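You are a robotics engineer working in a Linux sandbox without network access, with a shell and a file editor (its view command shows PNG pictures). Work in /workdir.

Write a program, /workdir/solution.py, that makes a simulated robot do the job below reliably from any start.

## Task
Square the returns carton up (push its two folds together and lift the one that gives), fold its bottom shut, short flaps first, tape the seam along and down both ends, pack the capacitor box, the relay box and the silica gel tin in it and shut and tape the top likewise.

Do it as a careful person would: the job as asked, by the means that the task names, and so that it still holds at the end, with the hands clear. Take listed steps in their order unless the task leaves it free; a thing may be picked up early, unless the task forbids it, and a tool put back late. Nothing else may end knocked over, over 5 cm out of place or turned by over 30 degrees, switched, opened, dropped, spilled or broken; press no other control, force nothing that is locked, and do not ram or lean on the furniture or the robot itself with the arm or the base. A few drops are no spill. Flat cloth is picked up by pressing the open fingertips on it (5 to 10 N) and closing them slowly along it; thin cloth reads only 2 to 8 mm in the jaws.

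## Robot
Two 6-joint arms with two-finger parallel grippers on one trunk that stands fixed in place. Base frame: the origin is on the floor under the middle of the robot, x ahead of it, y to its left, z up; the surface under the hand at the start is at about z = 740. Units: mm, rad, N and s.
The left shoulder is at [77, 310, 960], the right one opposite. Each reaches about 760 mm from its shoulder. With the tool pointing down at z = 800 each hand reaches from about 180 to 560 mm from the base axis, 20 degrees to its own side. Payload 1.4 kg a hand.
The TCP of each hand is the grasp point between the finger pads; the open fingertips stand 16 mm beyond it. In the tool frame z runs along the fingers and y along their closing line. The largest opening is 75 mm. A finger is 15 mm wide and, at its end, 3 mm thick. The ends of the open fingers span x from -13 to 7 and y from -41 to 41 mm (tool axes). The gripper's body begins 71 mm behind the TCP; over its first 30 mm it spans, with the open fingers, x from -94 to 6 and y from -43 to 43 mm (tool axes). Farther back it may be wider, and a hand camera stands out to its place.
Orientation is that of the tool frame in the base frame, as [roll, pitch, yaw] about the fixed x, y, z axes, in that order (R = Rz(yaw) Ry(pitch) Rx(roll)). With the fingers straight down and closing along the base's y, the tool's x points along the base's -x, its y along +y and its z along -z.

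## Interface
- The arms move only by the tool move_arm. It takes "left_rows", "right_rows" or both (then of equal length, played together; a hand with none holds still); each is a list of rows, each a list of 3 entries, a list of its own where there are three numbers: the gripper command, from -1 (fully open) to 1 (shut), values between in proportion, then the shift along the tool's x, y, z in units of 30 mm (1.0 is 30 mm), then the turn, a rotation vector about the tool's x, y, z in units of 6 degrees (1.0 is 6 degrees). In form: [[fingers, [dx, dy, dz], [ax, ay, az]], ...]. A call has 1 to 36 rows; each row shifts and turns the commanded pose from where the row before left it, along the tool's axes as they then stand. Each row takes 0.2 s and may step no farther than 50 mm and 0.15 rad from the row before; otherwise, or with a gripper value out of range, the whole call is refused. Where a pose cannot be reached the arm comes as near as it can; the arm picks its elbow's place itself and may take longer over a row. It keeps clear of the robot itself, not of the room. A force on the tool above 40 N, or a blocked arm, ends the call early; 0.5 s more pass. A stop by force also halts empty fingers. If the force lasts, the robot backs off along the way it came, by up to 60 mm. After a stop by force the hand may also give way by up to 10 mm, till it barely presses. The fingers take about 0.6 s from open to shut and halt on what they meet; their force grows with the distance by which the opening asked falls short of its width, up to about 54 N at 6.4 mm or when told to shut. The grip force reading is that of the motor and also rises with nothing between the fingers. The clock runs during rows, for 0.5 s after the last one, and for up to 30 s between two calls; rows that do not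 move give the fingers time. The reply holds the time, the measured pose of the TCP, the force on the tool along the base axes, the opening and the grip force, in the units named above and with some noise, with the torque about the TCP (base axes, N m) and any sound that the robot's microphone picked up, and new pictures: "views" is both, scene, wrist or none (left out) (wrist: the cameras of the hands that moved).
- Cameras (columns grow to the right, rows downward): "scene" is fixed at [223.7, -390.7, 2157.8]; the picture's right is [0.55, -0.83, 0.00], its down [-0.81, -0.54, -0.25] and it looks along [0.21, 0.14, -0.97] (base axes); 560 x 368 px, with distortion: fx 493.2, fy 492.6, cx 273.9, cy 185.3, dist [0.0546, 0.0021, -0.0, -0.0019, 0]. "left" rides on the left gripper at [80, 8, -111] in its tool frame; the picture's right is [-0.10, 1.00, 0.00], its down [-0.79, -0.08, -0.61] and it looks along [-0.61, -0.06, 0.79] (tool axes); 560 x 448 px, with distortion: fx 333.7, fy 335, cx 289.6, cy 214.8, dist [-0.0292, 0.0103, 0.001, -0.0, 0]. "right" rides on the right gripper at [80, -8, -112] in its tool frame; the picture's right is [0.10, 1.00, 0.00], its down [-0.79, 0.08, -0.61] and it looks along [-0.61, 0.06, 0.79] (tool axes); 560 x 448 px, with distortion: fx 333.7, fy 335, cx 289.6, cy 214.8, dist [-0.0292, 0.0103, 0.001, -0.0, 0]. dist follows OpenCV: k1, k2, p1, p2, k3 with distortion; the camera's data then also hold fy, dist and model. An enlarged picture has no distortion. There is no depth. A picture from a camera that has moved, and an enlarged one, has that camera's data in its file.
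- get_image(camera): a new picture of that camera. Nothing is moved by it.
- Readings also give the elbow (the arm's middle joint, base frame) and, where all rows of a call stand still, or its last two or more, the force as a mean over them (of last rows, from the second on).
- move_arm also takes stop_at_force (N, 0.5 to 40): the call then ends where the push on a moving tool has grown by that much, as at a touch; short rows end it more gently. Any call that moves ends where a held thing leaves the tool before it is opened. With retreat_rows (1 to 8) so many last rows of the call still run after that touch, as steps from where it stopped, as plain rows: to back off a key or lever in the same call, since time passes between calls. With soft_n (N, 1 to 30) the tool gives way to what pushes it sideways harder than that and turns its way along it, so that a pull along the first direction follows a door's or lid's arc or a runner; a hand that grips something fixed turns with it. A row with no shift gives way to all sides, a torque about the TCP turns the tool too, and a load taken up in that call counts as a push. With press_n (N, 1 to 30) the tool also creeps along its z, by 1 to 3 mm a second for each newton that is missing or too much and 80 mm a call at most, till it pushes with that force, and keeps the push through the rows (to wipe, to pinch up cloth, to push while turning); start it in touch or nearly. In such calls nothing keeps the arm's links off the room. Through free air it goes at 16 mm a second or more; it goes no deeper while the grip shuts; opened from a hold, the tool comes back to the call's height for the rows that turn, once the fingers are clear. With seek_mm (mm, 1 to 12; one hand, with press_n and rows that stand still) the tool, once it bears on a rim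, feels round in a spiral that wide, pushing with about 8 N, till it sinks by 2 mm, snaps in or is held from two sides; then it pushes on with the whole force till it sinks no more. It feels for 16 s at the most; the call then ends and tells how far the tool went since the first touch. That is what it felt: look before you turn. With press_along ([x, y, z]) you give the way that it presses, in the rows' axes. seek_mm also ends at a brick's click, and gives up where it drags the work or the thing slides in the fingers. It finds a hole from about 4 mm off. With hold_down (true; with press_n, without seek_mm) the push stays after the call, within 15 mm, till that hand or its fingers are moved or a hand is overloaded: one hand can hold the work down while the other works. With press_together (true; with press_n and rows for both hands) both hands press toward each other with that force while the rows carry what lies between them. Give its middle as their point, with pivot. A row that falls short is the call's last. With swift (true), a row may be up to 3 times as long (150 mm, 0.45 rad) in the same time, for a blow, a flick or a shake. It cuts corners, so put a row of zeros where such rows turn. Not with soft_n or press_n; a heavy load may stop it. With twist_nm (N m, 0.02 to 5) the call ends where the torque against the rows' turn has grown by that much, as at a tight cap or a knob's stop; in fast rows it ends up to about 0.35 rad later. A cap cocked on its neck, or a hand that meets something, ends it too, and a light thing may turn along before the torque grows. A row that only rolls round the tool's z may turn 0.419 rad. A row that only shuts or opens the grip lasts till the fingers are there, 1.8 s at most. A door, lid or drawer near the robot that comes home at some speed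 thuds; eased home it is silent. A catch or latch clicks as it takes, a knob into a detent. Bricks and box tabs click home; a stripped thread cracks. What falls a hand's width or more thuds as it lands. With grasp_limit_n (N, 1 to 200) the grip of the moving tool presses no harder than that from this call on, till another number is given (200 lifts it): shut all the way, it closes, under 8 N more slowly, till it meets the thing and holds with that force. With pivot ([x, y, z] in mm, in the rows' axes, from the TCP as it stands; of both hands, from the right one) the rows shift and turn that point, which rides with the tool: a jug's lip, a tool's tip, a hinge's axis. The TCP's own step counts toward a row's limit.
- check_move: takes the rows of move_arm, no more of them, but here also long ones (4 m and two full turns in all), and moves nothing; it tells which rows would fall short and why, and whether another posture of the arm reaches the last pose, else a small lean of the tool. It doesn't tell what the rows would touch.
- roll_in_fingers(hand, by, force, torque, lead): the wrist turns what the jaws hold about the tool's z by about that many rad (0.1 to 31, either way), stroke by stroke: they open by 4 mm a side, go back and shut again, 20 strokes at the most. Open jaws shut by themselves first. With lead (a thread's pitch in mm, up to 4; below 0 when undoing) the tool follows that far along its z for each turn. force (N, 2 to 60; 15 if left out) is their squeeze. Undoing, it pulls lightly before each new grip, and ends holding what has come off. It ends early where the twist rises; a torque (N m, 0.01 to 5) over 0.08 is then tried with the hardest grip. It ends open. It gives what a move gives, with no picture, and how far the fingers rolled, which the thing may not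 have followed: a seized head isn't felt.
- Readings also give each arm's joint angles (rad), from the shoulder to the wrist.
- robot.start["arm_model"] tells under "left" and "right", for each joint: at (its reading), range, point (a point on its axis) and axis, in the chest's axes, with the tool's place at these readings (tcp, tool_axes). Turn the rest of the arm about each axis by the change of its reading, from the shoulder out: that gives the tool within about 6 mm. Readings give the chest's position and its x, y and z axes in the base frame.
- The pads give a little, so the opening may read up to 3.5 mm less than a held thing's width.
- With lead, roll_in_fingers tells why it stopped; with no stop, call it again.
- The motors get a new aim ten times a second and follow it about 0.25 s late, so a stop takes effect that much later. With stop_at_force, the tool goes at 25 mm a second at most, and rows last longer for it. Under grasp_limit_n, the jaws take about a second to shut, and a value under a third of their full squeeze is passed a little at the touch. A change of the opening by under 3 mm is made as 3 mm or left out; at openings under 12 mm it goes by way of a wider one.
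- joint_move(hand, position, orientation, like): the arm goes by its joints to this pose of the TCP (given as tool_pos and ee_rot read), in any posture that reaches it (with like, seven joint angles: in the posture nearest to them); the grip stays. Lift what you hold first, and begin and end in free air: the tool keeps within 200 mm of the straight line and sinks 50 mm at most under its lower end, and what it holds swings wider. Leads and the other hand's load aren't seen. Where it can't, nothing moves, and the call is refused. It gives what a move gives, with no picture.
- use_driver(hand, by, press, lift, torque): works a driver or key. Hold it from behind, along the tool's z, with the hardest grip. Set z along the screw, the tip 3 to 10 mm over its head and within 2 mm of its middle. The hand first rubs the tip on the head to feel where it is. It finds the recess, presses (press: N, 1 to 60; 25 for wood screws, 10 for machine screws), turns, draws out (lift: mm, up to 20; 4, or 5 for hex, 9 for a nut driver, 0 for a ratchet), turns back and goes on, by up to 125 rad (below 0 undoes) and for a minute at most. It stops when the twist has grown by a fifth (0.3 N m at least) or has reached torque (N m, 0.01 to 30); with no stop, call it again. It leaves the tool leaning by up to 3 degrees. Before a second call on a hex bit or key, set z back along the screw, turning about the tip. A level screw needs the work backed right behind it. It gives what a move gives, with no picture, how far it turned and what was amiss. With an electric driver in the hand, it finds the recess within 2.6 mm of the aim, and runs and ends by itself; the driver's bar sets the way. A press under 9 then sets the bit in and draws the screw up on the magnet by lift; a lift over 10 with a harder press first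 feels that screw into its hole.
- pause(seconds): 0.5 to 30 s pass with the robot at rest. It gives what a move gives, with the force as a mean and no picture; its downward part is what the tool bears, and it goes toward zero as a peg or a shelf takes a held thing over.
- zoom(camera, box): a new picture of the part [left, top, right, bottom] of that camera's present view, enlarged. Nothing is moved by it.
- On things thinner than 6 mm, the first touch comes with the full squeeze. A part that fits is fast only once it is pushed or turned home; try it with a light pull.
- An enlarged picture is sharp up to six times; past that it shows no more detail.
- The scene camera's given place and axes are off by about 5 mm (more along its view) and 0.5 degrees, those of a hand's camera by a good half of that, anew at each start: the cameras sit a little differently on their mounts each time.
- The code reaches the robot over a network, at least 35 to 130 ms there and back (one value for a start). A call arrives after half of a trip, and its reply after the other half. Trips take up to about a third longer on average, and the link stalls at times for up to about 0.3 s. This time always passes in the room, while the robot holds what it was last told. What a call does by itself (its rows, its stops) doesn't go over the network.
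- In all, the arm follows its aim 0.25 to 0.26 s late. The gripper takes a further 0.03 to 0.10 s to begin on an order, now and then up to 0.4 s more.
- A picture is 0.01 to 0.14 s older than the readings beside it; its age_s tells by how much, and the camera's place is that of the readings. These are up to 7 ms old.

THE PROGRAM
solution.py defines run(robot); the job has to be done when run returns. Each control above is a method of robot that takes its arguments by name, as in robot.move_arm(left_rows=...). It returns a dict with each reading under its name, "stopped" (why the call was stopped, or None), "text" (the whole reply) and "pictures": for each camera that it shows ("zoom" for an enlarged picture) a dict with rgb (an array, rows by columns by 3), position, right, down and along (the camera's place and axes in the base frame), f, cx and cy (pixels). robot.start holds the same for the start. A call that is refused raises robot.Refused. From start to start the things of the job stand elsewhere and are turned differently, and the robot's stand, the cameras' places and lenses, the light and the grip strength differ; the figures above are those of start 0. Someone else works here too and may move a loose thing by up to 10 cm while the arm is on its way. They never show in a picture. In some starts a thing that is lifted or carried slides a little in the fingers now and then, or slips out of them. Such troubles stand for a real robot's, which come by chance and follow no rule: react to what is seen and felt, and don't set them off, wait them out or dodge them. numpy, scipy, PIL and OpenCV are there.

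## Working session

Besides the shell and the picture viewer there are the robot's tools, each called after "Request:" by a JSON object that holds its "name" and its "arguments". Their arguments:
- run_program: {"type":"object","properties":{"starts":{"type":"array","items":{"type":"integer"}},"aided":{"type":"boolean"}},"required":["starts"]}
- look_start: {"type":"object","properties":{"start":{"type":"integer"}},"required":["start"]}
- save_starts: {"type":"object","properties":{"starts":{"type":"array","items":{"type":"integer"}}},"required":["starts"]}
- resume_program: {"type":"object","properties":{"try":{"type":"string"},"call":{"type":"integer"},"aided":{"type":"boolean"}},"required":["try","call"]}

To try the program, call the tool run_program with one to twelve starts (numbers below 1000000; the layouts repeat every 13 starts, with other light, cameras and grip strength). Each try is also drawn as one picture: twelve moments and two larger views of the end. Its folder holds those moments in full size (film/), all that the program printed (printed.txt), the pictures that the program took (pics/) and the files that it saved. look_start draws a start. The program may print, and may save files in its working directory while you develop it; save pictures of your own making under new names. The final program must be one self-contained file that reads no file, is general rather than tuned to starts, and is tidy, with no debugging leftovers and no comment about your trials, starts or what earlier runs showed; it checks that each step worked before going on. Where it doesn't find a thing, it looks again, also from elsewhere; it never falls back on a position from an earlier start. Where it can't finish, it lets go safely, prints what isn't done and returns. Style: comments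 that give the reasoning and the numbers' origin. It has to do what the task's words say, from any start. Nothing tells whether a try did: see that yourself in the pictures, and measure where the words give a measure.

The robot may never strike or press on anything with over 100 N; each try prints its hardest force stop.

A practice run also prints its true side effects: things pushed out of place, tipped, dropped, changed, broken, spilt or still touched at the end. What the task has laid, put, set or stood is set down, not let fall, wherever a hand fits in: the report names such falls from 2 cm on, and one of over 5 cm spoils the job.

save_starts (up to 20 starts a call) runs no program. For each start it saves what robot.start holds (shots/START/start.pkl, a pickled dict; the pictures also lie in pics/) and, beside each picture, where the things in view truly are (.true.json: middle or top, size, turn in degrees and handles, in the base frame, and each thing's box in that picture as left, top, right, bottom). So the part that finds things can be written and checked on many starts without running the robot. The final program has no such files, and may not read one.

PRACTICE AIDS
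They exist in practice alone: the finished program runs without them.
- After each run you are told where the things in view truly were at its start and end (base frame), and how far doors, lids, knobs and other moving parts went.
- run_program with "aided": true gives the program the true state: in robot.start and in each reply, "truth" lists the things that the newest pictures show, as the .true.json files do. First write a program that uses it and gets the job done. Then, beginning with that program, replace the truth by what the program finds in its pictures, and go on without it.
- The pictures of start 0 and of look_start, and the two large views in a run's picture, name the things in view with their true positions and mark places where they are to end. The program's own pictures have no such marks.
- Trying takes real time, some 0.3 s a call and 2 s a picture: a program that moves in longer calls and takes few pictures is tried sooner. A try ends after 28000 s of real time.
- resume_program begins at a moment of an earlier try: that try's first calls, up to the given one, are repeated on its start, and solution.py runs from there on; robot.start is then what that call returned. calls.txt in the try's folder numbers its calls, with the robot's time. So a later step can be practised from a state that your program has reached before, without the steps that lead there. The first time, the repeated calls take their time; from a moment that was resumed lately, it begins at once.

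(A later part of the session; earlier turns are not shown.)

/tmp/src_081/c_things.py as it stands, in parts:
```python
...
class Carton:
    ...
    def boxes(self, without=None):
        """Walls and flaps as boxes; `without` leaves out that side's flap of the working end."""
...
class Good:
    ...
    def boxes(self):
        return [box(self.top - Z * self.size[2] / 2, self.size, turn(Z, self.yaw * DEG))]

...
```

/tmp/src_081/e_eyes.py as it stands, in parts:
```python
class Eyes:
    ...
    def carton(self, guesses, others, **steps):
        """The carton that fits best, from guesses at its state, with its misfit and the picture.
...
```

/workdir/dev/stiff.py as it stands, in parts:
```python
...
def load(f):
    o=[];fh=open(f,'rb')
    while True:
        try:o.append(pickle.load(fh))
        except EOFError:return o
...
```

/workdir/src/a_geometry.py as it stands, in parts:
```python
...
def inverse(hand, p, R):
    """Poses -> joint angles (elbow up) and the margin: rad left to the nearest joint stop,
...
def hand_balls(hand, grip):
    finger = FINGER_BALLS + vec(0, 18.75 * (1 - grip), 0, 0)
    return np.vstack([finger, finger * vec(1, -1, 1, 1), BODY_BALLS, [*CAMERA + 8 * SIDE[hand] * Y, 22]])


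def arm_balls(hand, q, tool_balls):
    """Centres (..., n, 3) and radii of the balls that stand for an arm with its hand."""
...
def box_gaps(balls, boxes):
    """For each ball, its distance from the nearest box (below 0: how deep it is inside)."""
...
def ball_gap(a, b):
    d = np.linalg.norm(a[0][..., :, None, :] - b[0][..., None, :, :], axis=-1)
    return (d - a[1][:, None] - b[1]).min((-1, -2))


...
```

```bash
cd /workdir; sed -n '/^== 7 /,$p' runs/081_start77/out.txt | grep -v "back_off\|let_go\|slide:" | cut -c1-150 | head -34; grep -n "fit.*G(" runs/081_start77/out.txt | head -3;  sed -n '/^== 5 /,/^== 6/p' runs/081_start71/out.txt | grep -v "fit v\|back_off\|let_go\|slide:" | cut -c1-190 | head -10
```

```text
== 7 tape the bottom call=140 t=308 real=410 cpu=21
  shove C(450,-180,y39,p90,s86) -> C(450,-180,y39,p90,s86) [(array([-124.,  -67.,  151.]), array([ 0.8,  0. , -0.6])), (array([124., -67., 151.]), arr
   fit v024_fit C(445,-194,y9,p90,s86) 0.101
   fit v025_fit C(440,-185,y43,p90,s86) 0.106
  look t=333 C(440,-185,y43,p90,s86)
   T  KBF=26 [ 375 -240  876] y43 t90 mid=[ 440. -182.] FBF=52 LBF=88 LW=89 RBF=87
   fit v026_fit G(579,-591,y-6) 0.130
  take_gun:13 t=340 | r [ 553 -602  793] e=[25  0 36] F=[-9  0 34] w=59.8
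  take_gun:14 t=342 | r [ 559 -604  792] e=[31 -2 35] F=[-5  3 27]
  take_gun:16 t=343 | r [ 554 -608  804] e=[27 -5 19] F=[ 4 -1  6]
Trying to tape the bottom: the tape gun is not in the hand.
   fit v027_fit C(441,-185,y43,p90,s86) 0.104
  look t=350 C(441,-185,y43,p90,s86)
   T  KBF=26 [ 375 -240  876] y43 t90 mid=[ 440. -182.] FBF=52 LBF=88 LW=89 RBF=87
   fit v028_fit G(600,-596,y-7) 0.111
   fit v029_fit G(614,-601,y-7) 0.195
  take_gun:13 t=362 | r [ 586 -611  792] e=[23 -1 36] F=[-8 -1 32] w=59.8
  take_gun:14 t=364 | r [ 568 -610  761] e=[6 1 5] F=[-2  2  2]
  take_gun:16 t=365 | r [ 563 -610  783] e=[2 1 0] F=[ 1  1 -1]
Trying to tape the bottom: the tape gun is not in the hand.
   fit v030_fit C(441,-185,y43,p90,s86) 0.105
  look t=372 C(441,-185,y43,p90,s86)
   T  KBF=26 [ 375 -240  876] y43 t90 mid=[ 440. -182.] FBF=52 LBF=88 LW=89 RBF=87
   fit v031_fit G(659,-629,y-3) 0.108
   fit v032_fit G(684,-623,y-5) 0.285
  take_gun:13 t=380 | r [ 677 -661  828] e=[ 41 -22  66] F=[-2  1 18] w=59.2
  take_gun:14 t=382 | r [ 670 -658  814] e=[ 35 -19  52] F=[ 0  0 11]
  take_gun:16 t=384 | r [ 654 -651  816] e=[ 20 -12  28] F=[ 2 -1  4]
Trying to tape the bottom: the tape gun is not in the hand.
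   fit v033_fit C(441,-185,y43,p90,s86) 0.105
  look t=391 C(441,-185,y43,p90,s86)
   T  KBF=26 [ 375 -240  876] y43 t90 mid=[ 440. -182.] FBF=52 LBF=88 LW=89 RBF=87
   fit v034_fit G(669,-617,y-6) 0.212
   fit v035_fit G(677,-609,y-6) 0.336
9:   fit v009_fit G(547,-606,y-6) 0.100
146:   fit v026_fit G(579,-591,y-6) 0.130
158:   fit v028_fit G(600,-596,y-7) 0.111
== 5 fold the bottom's far flap call=97 t=216 real=273 cpu=17
  take_flaps:103 t=223 | l [ 534 -118  990] e=[0 0 0] F=[-3  1  1] w=56.3
  take_flaps:104 t=226 | l [ 535 -117  988] e=[ 0  0 -1] F=[-1  1  0] w=2.4
   | stopped in row 14 (right hand): the force on the tool passed its limit at 41 N (the readings are from after the stop); the commanded pose is now the measured one
Trying to fold the bottom's far flap: an arm was stopped on its way.
  look t=244 C(465,-211,y9,p90,s88)
   T  [ 374 -213  876] y8 t90 mid=[ 461. -204.] LBF=75 LW=88
  shove C(450,-190,y5,p90,s88) -> C(450,-190,y5,p90,s88) [(array([-124.,    0.,  151.]), array([ 0.8,  0. , -0.6])), (array([124.,   0., 151.]), array([-0.7,  0.4, -0.6]))]
  look t=268 C(448,-192,y7,p90,s88)
   T  [ 358 -193  876] y6 t90 mid=[ 445. -186.] LBF=75 LW=88 RBF=75
```

```bash
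cd /workdir; for s in 71 77; do sed -n '/^== 5 /,/^== 7 /p' runs/081_start$s/out.txt | grep -v "fit v\|back_off\|let_go\|slide:\|take_fl\|shove" | cut -c1-120 | tail -32 | grep -A1 "fold_long_flap:2[67]\|bend\|look" | grep -v "^--" | awk '/^   T/{printf "%s\n",$0;next}{printf "%s ",$0}' | cut -c1-260; done; sed -n '/^== 5 /,/^== 7 /p' runs/079_start60/out.txt | grep -v "fit v\|take_fl" | cut -c1-110 | head -24;  grep -n "def fold_long" -A45 /tmp/src_079/g_folding.py | tail -22 | cut -c1-170
```

```text
  bend:241 t=290 | l [ 480 -100  968] e=[ 2  4 -1] F=[1 0 3] w=2.8   fold_long_flap:260 t=292 | r [ 420 -133  967] e=[-1  0 -1] F=[0 1 0]    T  KBF=47 [ 359 -195  877] y8 t90 mid=[ 446. -186.] LBF=85 LW=88 RBF=89
  bend:241 t=293 | l [ 471 -102  957] e=[2 3 0] F=[0 1 3] w=2.8   fold_long_flap:268 t=301 | r [ 503 -220  960] e=[10  3  6] F=[3 0 3]    T  KBF=61 [ 357 -195  876] y8 t90 mid=[ 444. -186.] LBF=87 LW=88 RBF=89
  fold_long_flap:270 t=306 | r [ 508 -223  934] e=[21  9 17] F=[ 2  1 13]    T  KBF=39 [ 326 -193  876] y5 t90 mid=[ 413. -189.] LBF=84 LW=88 RBF=89
  fold_long_flap:272 t=322 | r [ 492 -222  999] e=[0 0 0] F=[-2  0 -2]    T  KBF=34 [ 310 -190  876] y2 t90 mid=[ 397. -190.] LBF=83 LW=88 RBF=89
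  look t=326 C(376,-218,y-10,p90,s87)    T  KBF=34 [ 287 -193  876] y-11 t90 mid=[ 372. -213.] LBF=83 LW=88 RBF=89
  look t=352 C(449,-192,y7,p90,s87)    T  KBF=34 [ 359 -194  876] y7 t90 mid=[ 446. -187.] LBF=82 LW=88 RBF=88
  bend:241 t=365 | l [ 416 -108  987] e=[19 -1 17] F=[-2  0  7] w=3.1   bend:241 t=367 | l [ 409 -105  960] e=[3 1 4] F=[-1  0  3] w=2.4   fold_long_flap:268 t=372 | r [ 414 -232  957] e=[1 1 2] F=[1 0 5]    T  KBF=27 [ 368 -197  876] y8 t90 mid=[ 454. -187.] 
  fold_long_flap:270 t=378 | r [ 419 -233  933] e=[10  6 11] F=[ 0  0 21]    T  KBF=27 [ 367 -197  876] y8 t90 mid=[ 453. -187.] FBF=90 LBF=90 LW=88 RBF=90
  fold_long_flap:272 t=393 | r [ 415 -232  998] e=[ 1  0 -1] F=[-2  0 -2]    T  KBF=27 [ 366 -198  876] y8 t90 mid=[ 452. -188.] FBF=53 LBF=89 LW=88 RBF=87
  look t=396 C(457,-192,y9,p90,s88)    T  KBF=27 [ 366 -198  876] y8 t90 mid=[ 452. -188.] FBF=53 LBF=89 LW=88 RBF=87
  bend:241 t=211 | l [ 491 -117  970] e=[0 1 1] F=[ 3 -3  1] w=2.7   fold_long_flap:260 t=213 | r [ 433 -142  969] e=[0 1 1] F=[1 0 0]    T  KBF=46 [ 370 -210  877] y8 t90 mid=[ 456. -200.] LBF=86 LW=88 RBF=88
  bend:241 t=215 | l [ 480 -119  961] e=[-2 -1  4] F=[ 0 -1  3] w=2.7   fold_long_flap:268 t=223 | r [ 514 -233  959] e=[11  1  5] F=[4 0 3]    T  KBF=60 [ 363 -209  876] y6 t90 mid=[ 450. -203.] LBF=87 LW=88 RBF=89
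  fold_long_flap:270 t=228 | r [ 508 -237  935] e=[11  6 18] F=[-2 -3 21]    T  KBF=40 [ 322 -172  877] y5 t90 mid=[ 409. -167.] LBF=84 LW=88 RBF=88
  fold_long_flap:272 t=243 | r [ 504 -234 1000] e=[ 1 -1  2] F=[-2  0 -1]    T  KBF=38 [ 319 -170  875] y3 t89 mid=[ 406. -169.] LBF=84 LW=88 RBF=88
  look t=248 C(411,-172,y4,p90,s89)    T  KBF=32 [ 322 -172  876] y3 t90 mid=[ 409. -171.] LBF=82 LW=88 RBF=88
  look t=264 C(447,-191,y9,p90,s89)    T  KBF=32 [ 362 -199  876] y9 t90 mid=[ 448. -189.] LBF=82 LW=88 RBF=88
  bend:241 t=277 | l [ 411 -114  993] e=[18 -4 23] F=[ 0  3 10] w=3.8   bend:241 t=279 | l [ 403 -110  963] e=[ 1 -1  6] F=[0 0 2] w=2.7   fold_long_flap:268 t=284 | r [ 414 -231  961] e=[1 1 7] F=[-2 -1 12]    T  KBF=26 [ 360 -202  876] y9 t90 mid=[ 446. -191
  fold_long_flap:270 t=289 | r [ 419 -231  935] e=[10  7 13] F=[-1  0 21]    T  KBF=26 [ 359 -203  876] y9 t90 mid=[ 445. -192.] FBF=90 LBF=90 LW=88 RBF=90
  fold_long_flap:272 t=304 | r [ 415 -231 1000] e=[1 0 1] F=[-2  0 -2]    T  KBF=26 [ 359 -203  876] y9 t90 mid=[ 445. -192.] FBF=53 LBF=89 LW=88 RBF=87
  look t=308 C(445,-194,y9,p90,s86)    T  KBF=26 [ 359 -203  876] y9 t90 mid=[ 445. -192.] FBF=53 LBF=89 LW=88 RBF=87
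== 5 fold the bottom's far flap call=75 t=200 real=401 cpu=9
  fold_long_flap:229 t=216 | r [ 432 -136  915] e=[2 2 5] F=[0 0 4]
  bend:215 t=220 | l [ 488 -114  968] e=[0 0 3] F=[0 2 1] w=2.7
   T  KBF=49 [ 365 -200  876] y5 t90 mid=[ 452. -196.] LBF=96 LW=88 RBF=100
  fold_long_flap:231 t=222 | r [ 428 -136  969] e=[-1  2  1] F=[ 0  0 -2]
  bend:215 t=230 | l [ 470 -117  954] e=[-2 -2 25] F=[-3  6 15] w=3.1
   T  KBF=78 [ 367 -205  885] y4 t84 mid=[ 454. -202.] FTF=-6 LBF=90 LW=88 RBF=90
  bend:215 t=245 | l [ 485 -114  967] e=[-2  0 -1] F=[-1  1  0] w=2.7
   T  KBF=52 [ 364 -209  877] y5 t90 mid=[ 451. -201.] LBF=88 LW=90 RBF=87
  leave_flaps:114 t=246 | l [ 485 -113  966] e=[-1  1 -1] F=[ 1  0 -1] w=29.7
  leave_flaps:115 t=248 | l [469 -58 976] e=[ 0  1 -1] F=[ 2 -1  0] w=29.7
  look t=252 C(452,-203,y6,p90,s90)
   T  KBF=45 [ 364 -209  876] y5 t90 mid=[ 451. -201.] LBF=87 LW=90 RBF=86
== 6 fold the bottom's near flap call=95 t=252 real=521 cpu=10
  bend:215 t=267 | l [ 421 -119  941] e=[ 2  1 13] F=[ 0  3 10] w=2.7
   T  KBF=44 [ 377 -211  880] y7 t90 mid=[ 463. -201.] FBF=80 LBF=89 LW=90 RBF=89
  bend:215 t=282 | l [ 406 -121  971] e=[1 0 3] F=[ 1 -1  1] w=2.5
   T  KBF=44 [ 375 -211  878] y6 t90 mid=[ 462. -204.] FBF=48 LBF=88 LW=89 RBF=88
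  leave_flaps:114 t=283 | l [ 405 -120  967] e=[ 0  1 -1] F=[0 0 1] w=29.5
  leave_flaps:115 t=285 | l [412 -65 976] e=[ 1  0 -2] F=[1 0 0] w=29.5
  look t=288 C(464,-205,y8,p90,s86)
   T  KBF=44 [ 375 -211  876] y7 t90 mid=[ 462. -202.] FBF=46 LBF=88 LW=89 RBF=88
== 7 tape the bottom call=109 t=288 real=591 cpu=11
227-                                   self.others() + swept, 1, 15)
228-            arms.travel({"right": back_of_fingers(heading, 48)}, self.boxes(), {"right": 1})
229-            arms.move({"right": back_of_fingers(heading, -12)}, step=7)
230-            bend(range(8, 49, 8))
231-            arms.move({"right": back_of_fingers(heading, 45)}, step=10)
232-            arms.travel({"right": (carton.at(170, -20, carton.top() + 50), down(carton.yaw + 30, 25))},
233-                        self.others() + carton.bent(side, 48).boxes())
234-            bend((56, 64, *range(71, 87, 3)))
235-        else:
236-            bend((*range(8, 81, 8), 86))
237-        arms.wait(12)
238-        bend((75, 65, 55, 50), 0)
239-        self.leave_flaps(["left"])
240-        self.carton = carton.bent(side, 47).bent(LEFT, 88).bent(RIGHT, 88)
241-        self.look(skew=3)
242-
243-    def tip_over(self):
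244-        """Lifts the carton between two fingertips, which press its end walls toward the open end.
245-        Its weight swings that end toward the robot and up. Upside down, it is taken off the middle
246-        of those walls, so as to fall the right way; it then hangs some 30 degrees short of upright.
247-        It is set on its lowest edge and rolled down flat."""
248-        arms, before = self.arms, self.carton
```

```bash
cd /workdir; cat > /tmp/t3.py <<'E'
import sys,os;sys.path.insert(0,'/workdir/dev')
from dbg import *
run,ck,t0,t1=sys.argv[1],sys.argv[2],float(sys.argv[3]),float(sys.argv[4])
job=pickle.load(open(f'/workdir/runs/{run}/ck_{ck}.pkl','rb'))[0]
f=open(f'/workdir/runs/{run}/log.pkl','rb');print(job.carton.state)
while 1:
    c,g,r=pickle.load(f)
    if r['clock']>t1:break
    if r['clock']>t0:
        B={}
        for h in HANDS:
            R=Rotation.from_euler('xyz',r[h+'_ee_rot']).as_matrix();p=vec(*r[h+'_tool_pos']);q=inverse(h,p,R)[0];B[h]=arm_balls(h,q,hand_balls(h,g[h]))
            gp=box_gaps(B[h],job.boxes()+FIXED);k=gp.argmin()
            print(r['clock'],h,p.round(),(q/DEG).round(),'ball',k,B[h][0][k].round(),gp[k].round(),'F',r[h+'_wrist_force'],r[h+'_ft_torque'])
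        print('   arms',ball_gap(*B.values()).round())
E
python3 /tmp/t3.py 081_start71 5 222 236; python3 dev/mont.py 081_start77 'v026*,v028*,v029*,v009*' 2; cat dev/mont.py | head -12
```

```text
{'x': np.float64(459.33236403016116), 'y': np.float64(-211.94883058425458), 'yaw': np.float64(7.267084951348467), 'pitch': 90, 'skew': np.float64(88.22338565726638), 'flaps': (0, 75, 0, 75), 'under': (0, 0, 0, 0)}
223.3 left [ 532. -102.  991.] [-29.  44.  68.   3. -51.  20.] ball 2 [ 563.  -96. 1006.] 23.0 F [-3.2, 1.3, 0.8] [-0.04, -0.02, -0.03]
223.3 right [ 304. -388.  999.] [-20.   7.  93.  80.   0.   0.] ball 25 [ 356. -373. 1077.] 65.0 F [0.5, 0.0, -0.1] [-0.01, -0.01, -0.02]
   arms 283.0
226.0 left [ 532. -101.  990.] [-29.  44.  68.   3. -51.  20.] ball 3 [535. -95. 991.] -5.0 F [-0.8, 1.1, 0.2] [0.27, 0.07, -0.04]
226.0 right [ 304. -388.  999.] [-20.   7.  93.  80.   0.   0.] ball 25 [ 356. -373. 1077.] 65.0 F [0.6, -0.3, -0.2] [0.0, -0.01, 0.01]
   arms 299.0
229.5 left [535. -98. 990.] [-29.  44.  68.   3. -51.  21.] ball 13 [531. -93. 991.] -8.0 F [1.0, 0.8, 0.3] [0.16, -0.03, -0.15]
229.5 right [ 424. -192. 1015.] [-3. 11. 96. 62. 32. 92.] ball 20 [ 379. -298. 1033.] 7.0 F [2.3, -0.9, 6.8] [-0.74, 0.29, 0.05]
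   arms 123.0
230.8 left [534. -99. 989.] [-29.  44.  68.   3. -51.  21.] ball 13 [522. -95. 990.] 2.0 F [1.8, -1.3, 0.8] [0.02, 0.01, -0.03]
230.8 right [ 423. -192. 1015.] [-3. 11. 97. 62. 32. 92.] ball 20 [ 379. -298. 1033.] 7.0 F [1.5, -2.3, 8.0] [-0.82, 0.34, 0.13]
   arms 114.0
231.8 left [536. -97. 988.] [-29.  45.  68.   3. -51.  21.] ball 13 [524. -92. 990.] -0.0 F [-1.4, 0.6, -0.3] [0.01, -0.01, -0.01]
231.8 right [ 423. -192. 1015.] [-3. 11. 97. 62. 32. 92.] ball 20 [ 379. -298. 1033.] 7.0 F [2.5, -2.3, 8.0] [-0.82, 0.31, 0.12]
   arms 118.0
235.0 left [ 536.  -96. 1047.] [-29.  43.  57.  15. -51.  21.] ball 11 [ 528. -109. 1041.] 26.0 F [-0.8, 0.2, 0.0] [-0.03, 0.0, 0.0]
235.0 right [ 423. -192. 1015.] [-3. 11. 97. 62. 32. 92.] ball 20 [ 379. -298. 1033.] 7.0 F [1.4, -1.8, 7.7] [-0.77, 0.34, 0.11]
   arms 123.0
236.0 left [ 536.  -96. 1047.] [-29.  44.  57.  16. -51.  21.] ball 11 [ 528. -109. 1041.] 26.0 F [-1.1, -0.6, 0.7] [-0.04, -0.01, 0.01]
236.0 right [ 423. -192. 1015.] [-3. 11. 97. 62. 32. 92.] ball 20 [ 379. -298. 1033.] 7.0 F [1.0, -1.9, 7.3] [-0.71, 0.36, 0.11]
   arms 123.0
import sys,glob,cv2,numpy as np,os
# mont.py run pattern cols [scale]
run=sorted(glob.glob(f'/workdir/runs/{int(sys.argv[1]):03d}_*')) if sys.argv[1].isdigit() else [sys.argv[1]]
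pats=sys.argv[2].split(',') if len(sys.argv)>2 else ['v*.png']
cols=int(sys.argv[3]) if len(sys.argv)>3 else 3
sc=float(sys.argv[4]) if len(sys.argv)>4 else 1
fs=[f for r in run for p in pats for f in sorted(glob.glob(r+'/'+p)) if f.endswith(('.png','.jpg'))]
ims=[cv2.imread(f) for f in fs]
W=int(560*sc);ims=[cv2.resize(i,(W,int(i.shape[0]*W/i.shape[1])),interpolation=cv2.INTER_AREA if sc<1 else cv2.INTER_CUBIC) for i in ims]
for i,f in zip(ims,fs):
    cv2.putText(i,os.path.basename(f)[:-4],(3,14),0,.5,(0,0,0),3);cv2.putText(i,os.path.basename(f)[:-4],(3,14),0,.5,(0,255,255),1)
rows=[]Traceback (most recent call last):
  File "/workdir/dev/mont.py", line 17, in <module>
    cv2.imwrite('/tmp/a.png',np.vstack(rows));print(len(ims),'pics')
                             ~~~~~~~~~^^^^^^
    return _nx.concatenate(arrs, 0, dtype=dtype, casting=casting)
           ~~~~~~~~~~~~~~~^^^^^^^^^^^^^^^^^^^^^^^^^^^^^^^^^^^^^^^
ValueError: need at least one array to concatenate
```

```bash
cd /workdir; wc -l src/*.py; ls dev; cat solution.py; cat src/a_geometry.py src/b_motion.py
```

```text
   180 src/a_geometry.py
   204 src/b_motion.py
   181 src/c_things.py
   335 src/d_pictures.py
   167 src/e_eyes.py
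   221 src/f_job.py
   336 src/g_folding.py
   166 src/h_taping.py
   133 src/i_packing.py
    82 src/j_job.py
  2005 total
__pycache__
ck.py
dbg.py
feas.py
geo.py
gn.py
har.py
kin.py
lay.py
lib.py
log.sh
maps.py
mock.py
mocks.sh
mont.py
o.sh
resume.txt
show.sh
sq.py
st.py
steps.py
stiff.py
sub.py
sum.py
tp.py
trace.py
up.py
var
import sys; sys.path.insert(0,'/workdir/dev')
from har import *
def run(robot):
    WATCH.update(['lift_fold','swing','twist','fold_short_flaps','fold_long_flap','tape','tip_over','put_good','take_good']);go(robot)
import contextlib
import functools
import itertools
import re

import cv2
import numpy as np
from scipy.optimize import least_squares, minimize
from scipy.spatial.transform import Rotation

# ----------------------------------------------------------------------------- geometry
# Lengths are in mm, forces in N. Joint angles are in rad, all other angles in degrees.
X, Y, Z = np.eye(3)
DEG = np.pi / 180
HANDS = ("left", "right")
SIDE = {"left": 1, "right": -1}
OTHER = {"left": "right", "right": "left"}
TABLE_Z = 740.0


def vec(*a):
    return np.array(a, float)


def unit(v):
    return v / np.linalg.norm(v)


def turn(axis, rad):
    """Rotation matrices about a unit axis, for one angle or an array of them."""
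    k = np.array([[0, -axis[2], axis[1]], [axis[2], 0, -axis[0]], [-axis[1], axis[0], 0]])
    a = np.asarray(rad, float)[..., None, None]
    return np.eye(3) + np.sin(a) * k + (1 - np.cos(a)) * (k @ k)


def rotvec(R):
    return Rotation.from_matrix(R).as_rotvec()


def wrap(degrees, period=360):
    return (degrees + period / 2) % period - period / 2


def stack(poses):
    """Poses (position, orientation) as one array of positions and one of orientations."""
    return [np.array(part) for part in zip(*poses)]


def down(heading=0.0, lean=0.0, side=0.0, roll=0.0):
    """Tool orientation. From straight down, the fingertips lean ahead along the heading and
    then to its left (side); roll turns the hand about its fingers."""
    straight = np.diag([-1.0, 1.0, -1.0])
    return turn(Z, heading * DEG) @ turn(X, side * DEG) @ turn(Y, -lean * DEG) @ straight @ turn(Z, roll * DEG)


# ----------------------------------------------------------------------------- the arms
# Link lengths and joint ranges are those of robot.start["arm_model"], written as a base
# yaw, three pitch joints, a wrist yaw and a wrist roll.
UPPER, FORE, WRIST = 264.0, vec(245, 0, 60), 74.0
FLANGE_TO_TCP = vec(44, 0, 166.3)
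TOOL_AHEAD = np.array([[0, 0, 1], [0, 1, 0], [-1, 0, 0]], float)
LOW = vec(-2.58, -1.536, 0.035, -1.536, -1.536, -2.059)
HIGH = vec(2.58, 2.059, 3.054, 1.536, 1.536, 2.059)
# Joint stiffness in N m/rad, from the lag of the tool behind its command under known pushes.
STIFFNESS = vec(280, 350, 350, 30, 11.5, 9)
FINGERTIP, CAMERA = vec(-3, 0, 16), vec(84, 0, -117)


def shoulder(hand):
    return vec(60, 300 * SIDE[hand], 960)


def forward(hand, q):
    """Joint angles (..., 6) -> TCP, tool axes, a point on each joint's axis, those axes."""
    R1 = turn(Z, q[..., 0])
    p2 = shoulder(hand) + R1 @ vec(20, 0, 0)
    R2 = R1 @ turn(Y, q[..., 1])
    p3 = p2 + R2 @ (UPPER * Z)
    R3 = R2 @ turn(Y, q[..., 2] - np.pi / 2)
    p4 = p3 + R3 @ FORE
    R4 = R3 @ turn(Y, q[..., 3])
    p5 = p4 + R4 @ (WRIST * X)
    R5 = R4 @ turn(Z, q[..., 4])
    R = R5 @ turn(X, q[..., 5]) @ TOOL_AHEAD
    points = [shoulder(hand), p2, p3, p4, p5, p5]
    return p5 + R @ FLANGE_TO_TCP, R, points, [Z, R1 @ Y, R1 @ Y, R1 @ Y, R4 @ Z, R5 @ X]


def inverse(hand, p, R):
    """Poses -> joint angles (elbow up) and the margin: rad left to the nearest joint stop,
    or, in units of 200 mm, the spare reach or the wrist's distance from the arm's own base.
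    Below 0 the pose is out of reach. The robot also keeps the hand's camera 70 mm off the upper arm."""
    w = p - R @ FLANGE_TO_TCP - shoulder(hand)
    base = np.arctan2(w[..., 1], w[..., 0])
    M = turn(Z, -base) @ R @ TOOL_AHEAD.T
    pitch = np.arctan2(-M[..., 2, 0], M[..., 0, 0])
    yaw = np.arcsin(np.clip(M[..., 1, 0], -1, 1))
    roll = np.arctan2(-M[..., 1, 2], M[..., 1, 1])
    x = np.hypot(w[..., 0], w[..., 1]) - WRIST * np.cos(pitch) - 20
    z = w[..., 2] + WRIST * np.sin(pitch)
    reach, fore = np.hypot(x, z), np.linalg.norm(FORE)
    bend = np.arccos(np.clip((reach ** 2 - UPPER ** 2 - fore ** 2) / (2 * UPPER * fore), -1, 1))
    lift = np.arctan2(x, z) - np.arctan2(fore * np.sin(bend), UPPER + fore * np.cos(bend))
    elbow = bend + np.arctan2(FORE[2], FORE[0])
    q = np.stack([base, lift, elbow, wrap(pitch - lift - elbow + np.pi / 2, 2 * np.pi), yaw, roll], -1)
    camera = (turn(Z, -base) @ (p + R @ CAMERA - shoulder(hand))[..., None])[..., 0] - 20 * X
    upper = turn(Y, lift) @ Z
    gap = np.linalg.norm(camera - upper * np.maximum((camera * upper).sum(-1, keepdims=True), 0), axis=-1)
    return q, np.min([np.minimum(q - LOW, HIGH - q).min(-1), (UPPER + fore - 8 - reach) / 200, (x - 60) / 200, (gap - 72) / 100], 0)


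def place(hand, R, point, where, force=None, weights=()):
    """The command that brings a point of the tool to a place. It lies so far beyond that the
    soft joints push with `force` there and bear the weights ((tool point, N), ...)."""
    p = where - R @ point
    loads = [(p + R @ at, newtons * Z) for at, newtons in weights] + ([] if force is None else [(where, force)])
    if not loads:
        return p, R
    q = inverse(hand, p, R)[0]
    points, axes = forward(hand, q)[2:]
    torque = sum((np.cross(axes, (at - np.array(points)) / 1000) @ f for at, f in loads))
    return forward(hand, q + torque / STIFFNESS)[:2]


def tip(hand, R, where, force=None):
    return place(hand, R, FINGERTIP, where, force)


# ----------------------------------------------------------------------------- clearances
# The hand as balls (x, y, z, radius in the tool frame), from its given spans and from how
# its fingers and camera look in the pictures. The first four of a finger are its tip.
FINGER_BALLS = vec([-7, 1.5, 12, 4], [2, 1.5, 12, 4], [-14, 3, -6, 6], [0, 3, -6, 6], [-26, 5, -28, 8],
                   [-3, 7, -28, 9], [-50, 9, -50, 10], [-25, 10, -52, 13], [-5, 11, -52, 13], [-80, 10, -62, 12])
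BODY_BALLS = vec(*[[x, y, -78, 14] for x in (-80, -44, -8) for y in (-32, 0, 32)],
                 *[[-44, 0, z, 31] for z in (-105, -135, -165)],
                 [-80, 0, -100, 18], [15, 0, -120, 9], [45, 0, -120, 9])
FINGERTIP_BALLS = [0, 1, 2, 3, 10, 11, 12, 13]
# (from joint, to joint, share of the way, radius) along wrist, forearm and upper arm
LINK_BALLS = ([(4, 3, t, 37) for t in (0.5, 1)] + [(3, 2, t, 38) for t in (0.2, 0.4, 0.6, 0.8)]
              + [(3, 2, 1, 48)] + [(2, 1, t, 44) for t in (0.3, 0.6, 0.9)])


def hand_balls(hand, grip):
    finger = FINGER_BALLS + vec(0, 18.75 * (1 - grip), 0, 0)
    return np.vstack([finger, finger * vec(1, -1, 1, 1), BODY_BALLS, [*CAMERA + 8 * SIDE[hand] * Y, 22]])


def arm_balls(hand, q, tool_balls):
    """Centres (..., n, 3) and radii of the balls that stand for an arm with its hand."""
    p, R, joints, axes = forward(hand, q)
    tool = p[..., None, :] + tool_balls[:, :3] @ np.swapaxes(R, -1, -2)
    links = [joints[a] + (joints[b] - joints[a]) * t for a, b, t, _ in LINK_BALLS]
    motor = [joints[4] + axes[4] * out for out in (35, 62)]  # the wrist's yaw motor stands out by 90 mm
    radii = np.r_[tool_balls[:, 3], [r for *_, r in LINK_BALLS], 33, 33]
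    return np.concatenate([tool, np.stack(links + motor, -2)], -2), radii


def box(centre, size, R=np.eye(3)):
    return np.array(centre, float), np.array(size, float) / 2, R


def box_gaps(balls, boxes):
    """For each ball, its distance from the nearest box (below 0: how deep it is inside)."""
    centres, radii = balls
    gaps = np.full(centres.shape[:-1], 1e3)
    for centre, half, R in boxes:
        d = np.abs((centres - centre) @ R) - half
        gaps = np.minimum(gaps, np.linalg.norm(np.maximum(d, 0), axis=-1) + np.minimum(d.max(-1), 0))
    return gaps - radii


def ball_gap(a, b):
    d = np.linalg.norm(a[0][..., :, None, :] - b[0][..., None, :, :], axis=-1)
    return (d - a[1][:, None] - b[1]).min((-1, -2))


# The table; the robot's crossbar, as far out as check_move refuses the hand's camera; its mast;
# and the next table to the left, on which a heat sealer stands with its arm raised.
FIXED = [box((500, 0, TABLE_Z - 100), (3000, 3000, 200)), box((48, 0, 755), (236, 860, 210)),
         box((-35, 0, 1300), (70, 70, 900)), box((720, 990, TABLE_Z), (1000, 1000, 500))]


# ----------------------------------------------------------------------------- motion
NOTHING = np.zeros((0, 4))


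class Trouble(Exception):
    """A step did not work out."""


class Arms:
    """Moves the two arms, and keeps track of the commanded poses that rows start from."""

    def __init__(self, robot):
        self.robot = robot
        self.reading = robot.start
        self.command = {h: self.pose(h) for h in HANDS}
        self.grip = {h: float(np.clip(1 - self.width(h) / 37.5, -1, 1)) for h in HANDS}
        self.load = dict.fromkeys(HANDS, NOTHING)  # balls of what a hand carries
        self.unsure = set()  # hands whose commanded pose is known only roughly
        self.sounds = []
        self.random = np.random.default_rng(0)

    def pose(self, hand):
        R = Rotation.from_euler("xyz", self.reading[hand + "_ee_rot"]).as_matrix()
        return vec(*self.reading[hand + "_tool_pos"]), R

    def point(self, hand, point=FINGERTIP):
        p, R = self.pose(hand)
        return p + R @ point

    def force(self, hand):
        return vec(*self.reading[hand + "_wrist_force"])

    def width(self, hand):
        return self.reading[hand + "_grip_width"]

    def joints(self, hand):
        return inverse(hand, *self.command[hand])[0]

    def balls(self, hand, q=None, grip=None):
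        tool = np.vstack([hand_balls(hand, self.grip[hand] if grip is None else grip), self.load[hand]])
        return arm_balls(hand, self.joints(hand) if q is None else q, tool)

    def play(self, paths, settle=1, **options):
        """Runs paths (hand: one pose a row) together. Returns whether they ran to their end."""
        count = max(len(path) for path in paths.values()) + settle
        paths = {h: list(path) + [path[-1]] * (count - len(path)) for h, path in paths.items()}
        for first in range(0, count, 36):
            rows = {}
            for hand, path in paths.items():
                rows[hand + "_rows"] = []
                for p, R in path[first:first + 36]:
                    p0, R0 = self.command[hand]
                    rows[hand + "_rows"].append([self.grip[hand], (R0.T @ (p - p0) / 30).tolist(),
                                                 (rotvec(R0.T @ R) / (6 * DEG)).tolist()])
                    self.command[hand] = p, R
            self.reading = self.robot.move_arm(**rows, **options)
            self.sounds += re.findall("rip|snap|thud", str(self.reading.get("heard")))
            if self.reading["stopped"] or "out of reach" in self.reading["text"]:
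                # The robot takes its command back to about where the tool has got to.
                self.command.update({hand: self.pose(hand) for hand in paths})
                self.unsure.update(paths)
                return False
        return True

    def move(self, *stations, step=20.0, swing=0.1, settle=1, **options):
        """Straight lines through stations ({hand: pose}); the hands reach each one together.
        step (mm) and swing (rad) are the most that a row of 0.2 s covers."""
        paths = {h: [self.command[h]] for h in stations[0]}
        for station in stations:
            legs = {h: (p - paths[h][-1][0], rotvec(paths[h][-1][1].T @ R)) for h, (p, R) in station.items()}
            n = int(max(max(np.linalg.norm(d) / step, np.linalg.norm(w) / swing) for d, w in legs.values())) + 1
            for hand, (d, w) in legs.items():
                p, R = paths[hand][-1]
                paths[hand] += [(p + d * i / n, R @ Rotation.from_rotvec(w * i / n).as_matrix())
                                for i in range(1, n + 1)]
        return self.play({h: path[1:] for h, path in paths.items()}, settle, **options)

    def wait(self, seconds):
        self.reading = self.robot.pause(seconds=seconds)

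    def shifted(self, hand, by):
        p, R = self.command[hand]
        return p + by, R

    def fingers(self, grips, rows=3, **options):
        self.grip.update(grips)
        self.play({h: [self.command[h]] for h in grips}, rows - 1, **options)

    def land(self, hand, drop=50, force=6):
        """Lowers a hand until it meets something, and gives its fingertips' height as it is read."""
        p, R = self.command[hand]
        self.move({hand: (p - drop * Z, R)}, step=2.5, stop_at_force=force)
        self.command[hand] = vec(p[0], p[1], self.command[hand][0][2]), R  # a touch leaves it on its line
        return self.point(hand)[2]

    def room(self, hand, p, R, boxes, grip=None, other=None):
        """How comfortable poses are, in mm: the least of the clearance (the fingertips, which
        are to touch things, aside) and the reach margin, with 0.01 rad counted as 1 mm."""
        q, spare = inverse(hand, p, R)
        room, within = 100 * spare, spare > 0
        if within.any():
            balls = self.balls(hand, q[within], grip)
            gaps = np.delete(box_gaps(balls, boxes + FIXED), FINGERTIP_BALLS, -1).min(-1)
            room[within] = np.minimum(room[within], gaps if other is None else np.minimum(gaps, ball_gap(balls, other) - 10))
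        return room

    def least_room(self, hand, poses, boxes, grip=None, other=None):
        return self.room(hand, *stack(poses), boxes, grip, other).min()

    def easiest(self, hand, options, poses, boxes, grip=None, enough=10.0):
        """The first of the options whose poses leave enough room, or else the one that leaves most."""
        return max(options, key=lambda option: min(enough, self.least_room(hand, poses(option), boxes, grip)))

    def route(self, hand, goal, other, boxes, margin):
        """Joint angles of a way to `goal` that keeps clear of the boxes and the other arm's balls:
        direct if it can be, else by a two-tree random search, then shortened."""
        start = self.joints(hand)

        def clearance(q):
            balls, spare = self.balls(hand, q), inverse(hand, *forward(hand, q)[:2])[1]
            return np.min([box_gaps(balls, boxes + FIXED).min(-1), ball_gap(balls, other) - 10, 1000 * spare], 0)

        ends = [(forward(hand, q)[0], clearance(q) - 2) for q in (start, goal)]

        def free(a, b):
            q = np.linspace(a, b, 2 + int(np.abs(b - a).max() / 0.035))
            p = forward(hand, q)[0]
            # Near its ends the way may be as tight as those ends are.
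            need = np.min([c + 0.2 * np.linalg.norm(p - e, axis=1) for e, c in ends], 0)
            return bool((clearance(q) >= np.minimum(need, margin)).all())

        trees = [[(start, None)], [(goal, None)]]
        way = [start, goal] if free(start, goal) else None
        for trial in range(1500):
            if way:
                break
            tree, far = trees[trial % 2], trees[1 - trial % 2]
            middle = start + (goal - start) * self.random.random()
            aim = np.clip(middle + self.random.normal(size=6) * vec(0.3, 0.4, 0.5, 0.6, 0.5, 0.5) * (1 + trial / 500),
                          LOW + 0.1, HIGH - vec(0.1, 0.1, 0.5, 0.1, 0.2, 0.1))
            aim[2], aim[4] = max(aim[2], 0.45), max(aim[4], -1.33)
            near = min(tree, key=lambda node: np.abs(node[0] - aim).sum())
            aim = near[0] + (aim - near[0]) * min(1.0, self.random.uniform(0.1, 0.7) / np.abs(aim - near[0]).max())
            if not free(near[0], aim):
                continue
            tree.append((aim, near))
            meet = min(far, key=lambda node: np.abs(node[0] - aim).sum())
            if free(aim, meet[0]):
                halves = []
                for node in (tree[-1], meet):
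                    halves.append([])
                    while node:
                        halves[-1].append(node[0])
                        node = node[1]
                way = (halves[0][::-1] + halves[1])[::-1 if trial % 2 else 1]
        if not way:
            raise Trouble("no clear way for the %s arm" % hand)
        for _ in range(30 if len(way) > 2 else 0):
            i, j = sorted(self.random.choice(len(way) - 1, 2, replace=False))
            a = way[i] + (way[i + 1] - way[i]) * self.random.random()
            b = way[j] + (way[j + 1] - way[j]) * self.random.random()
            if free(a, b):
                way = way[:i + 1] + [a, b] + way[j + 1:]
        return way

    def reset(self, hand):
        """Rows are steps, so an error in the commanded pose would last. A move by joints sets it anew."""
        p, R = self.command[hand]
        self.unsure.remove(hand)
        with contextlib.suppress(self.robot.Refused):
            self.reading = self.robot.joint_move(hand=hand, position=p.tolist(), like=list(self.reading[hand + "_joint angles"]),
                                                 orientation=Rotation.from_matrix(R).as_euler("xyz").tolist())

    def travel(self, goals, boxes, grips=None, margin=22.0, step=42.0):
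        """Takes hands through free air to their goal poses, one after the other, or together
        where their ways allow it. The grips change before the hands set off."""
        ways, ends = {}, {}
        for hand, goal in goals.items():
            ends[hand], spare = inverse(hand, *goal)
            if spare < 0:
                raise Trouble("a pose is out of the %s arm's reach" % hand)
        for hand in self.unsure & set(goals):
            self.reset(hand)
        wait = 2 * any(self.grip[hand] != grip for hand, grip in (grips or {}).items())
        self.grip.update(grips or {})
        # A hand whose goal is still taken up by the other arm goes second.
        for hand in sorted(goals, key=lambda h: -ball_gap(self.balls(h, ends[h]), self.balls(OTHER[h]))):
            other = OTHER[hand]
            way = self.route(hand, ends[hand], self.balls(other, ends[other] if ways else None), boxes, margin)
            fine = np.vstack([np.linspace(a, b, 2 + int(np.abs(b - a).max() / 0.004)) for a, b in zip(way, way[1:])])
            ps, Rs = forward(hand, fine)[:2]
            length = np.maximum(np.linalg.norm(np.diff(ps, axis=0), axis=1) / step,
                                np.linalg.norm(rotvec(np.swapaxes(Rs[:-1], 1, 2) @ Rs[1:]), axis=1) / 0.125)
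            length = np.r_[0, np.cumsum(length)]
            marks = np.linspace(0, length[-1], 2 + int(length[-1]))[1:]
            ways[hand] = np.vstack([fine[[0] * wait], fine[np.searchsorted(length, marks[:-1])], ends[hand]])
        count = max(len(q) for q in ways.values())
        both = [self.balls(h, q[np.minimum(np.arange(count), len(q) - 1)]) for h, q in ways.items()]
        together = len(both) == 2 and ball_gap(*both).min() > 40
        for group in [list(ways)] if together else [[h] for h in ways]:
            if not self.play({h: list(zip(*forward(h, ways[h])[:2])) for h in group}):
                raise Trouble("an arm was stopped on its way")
```

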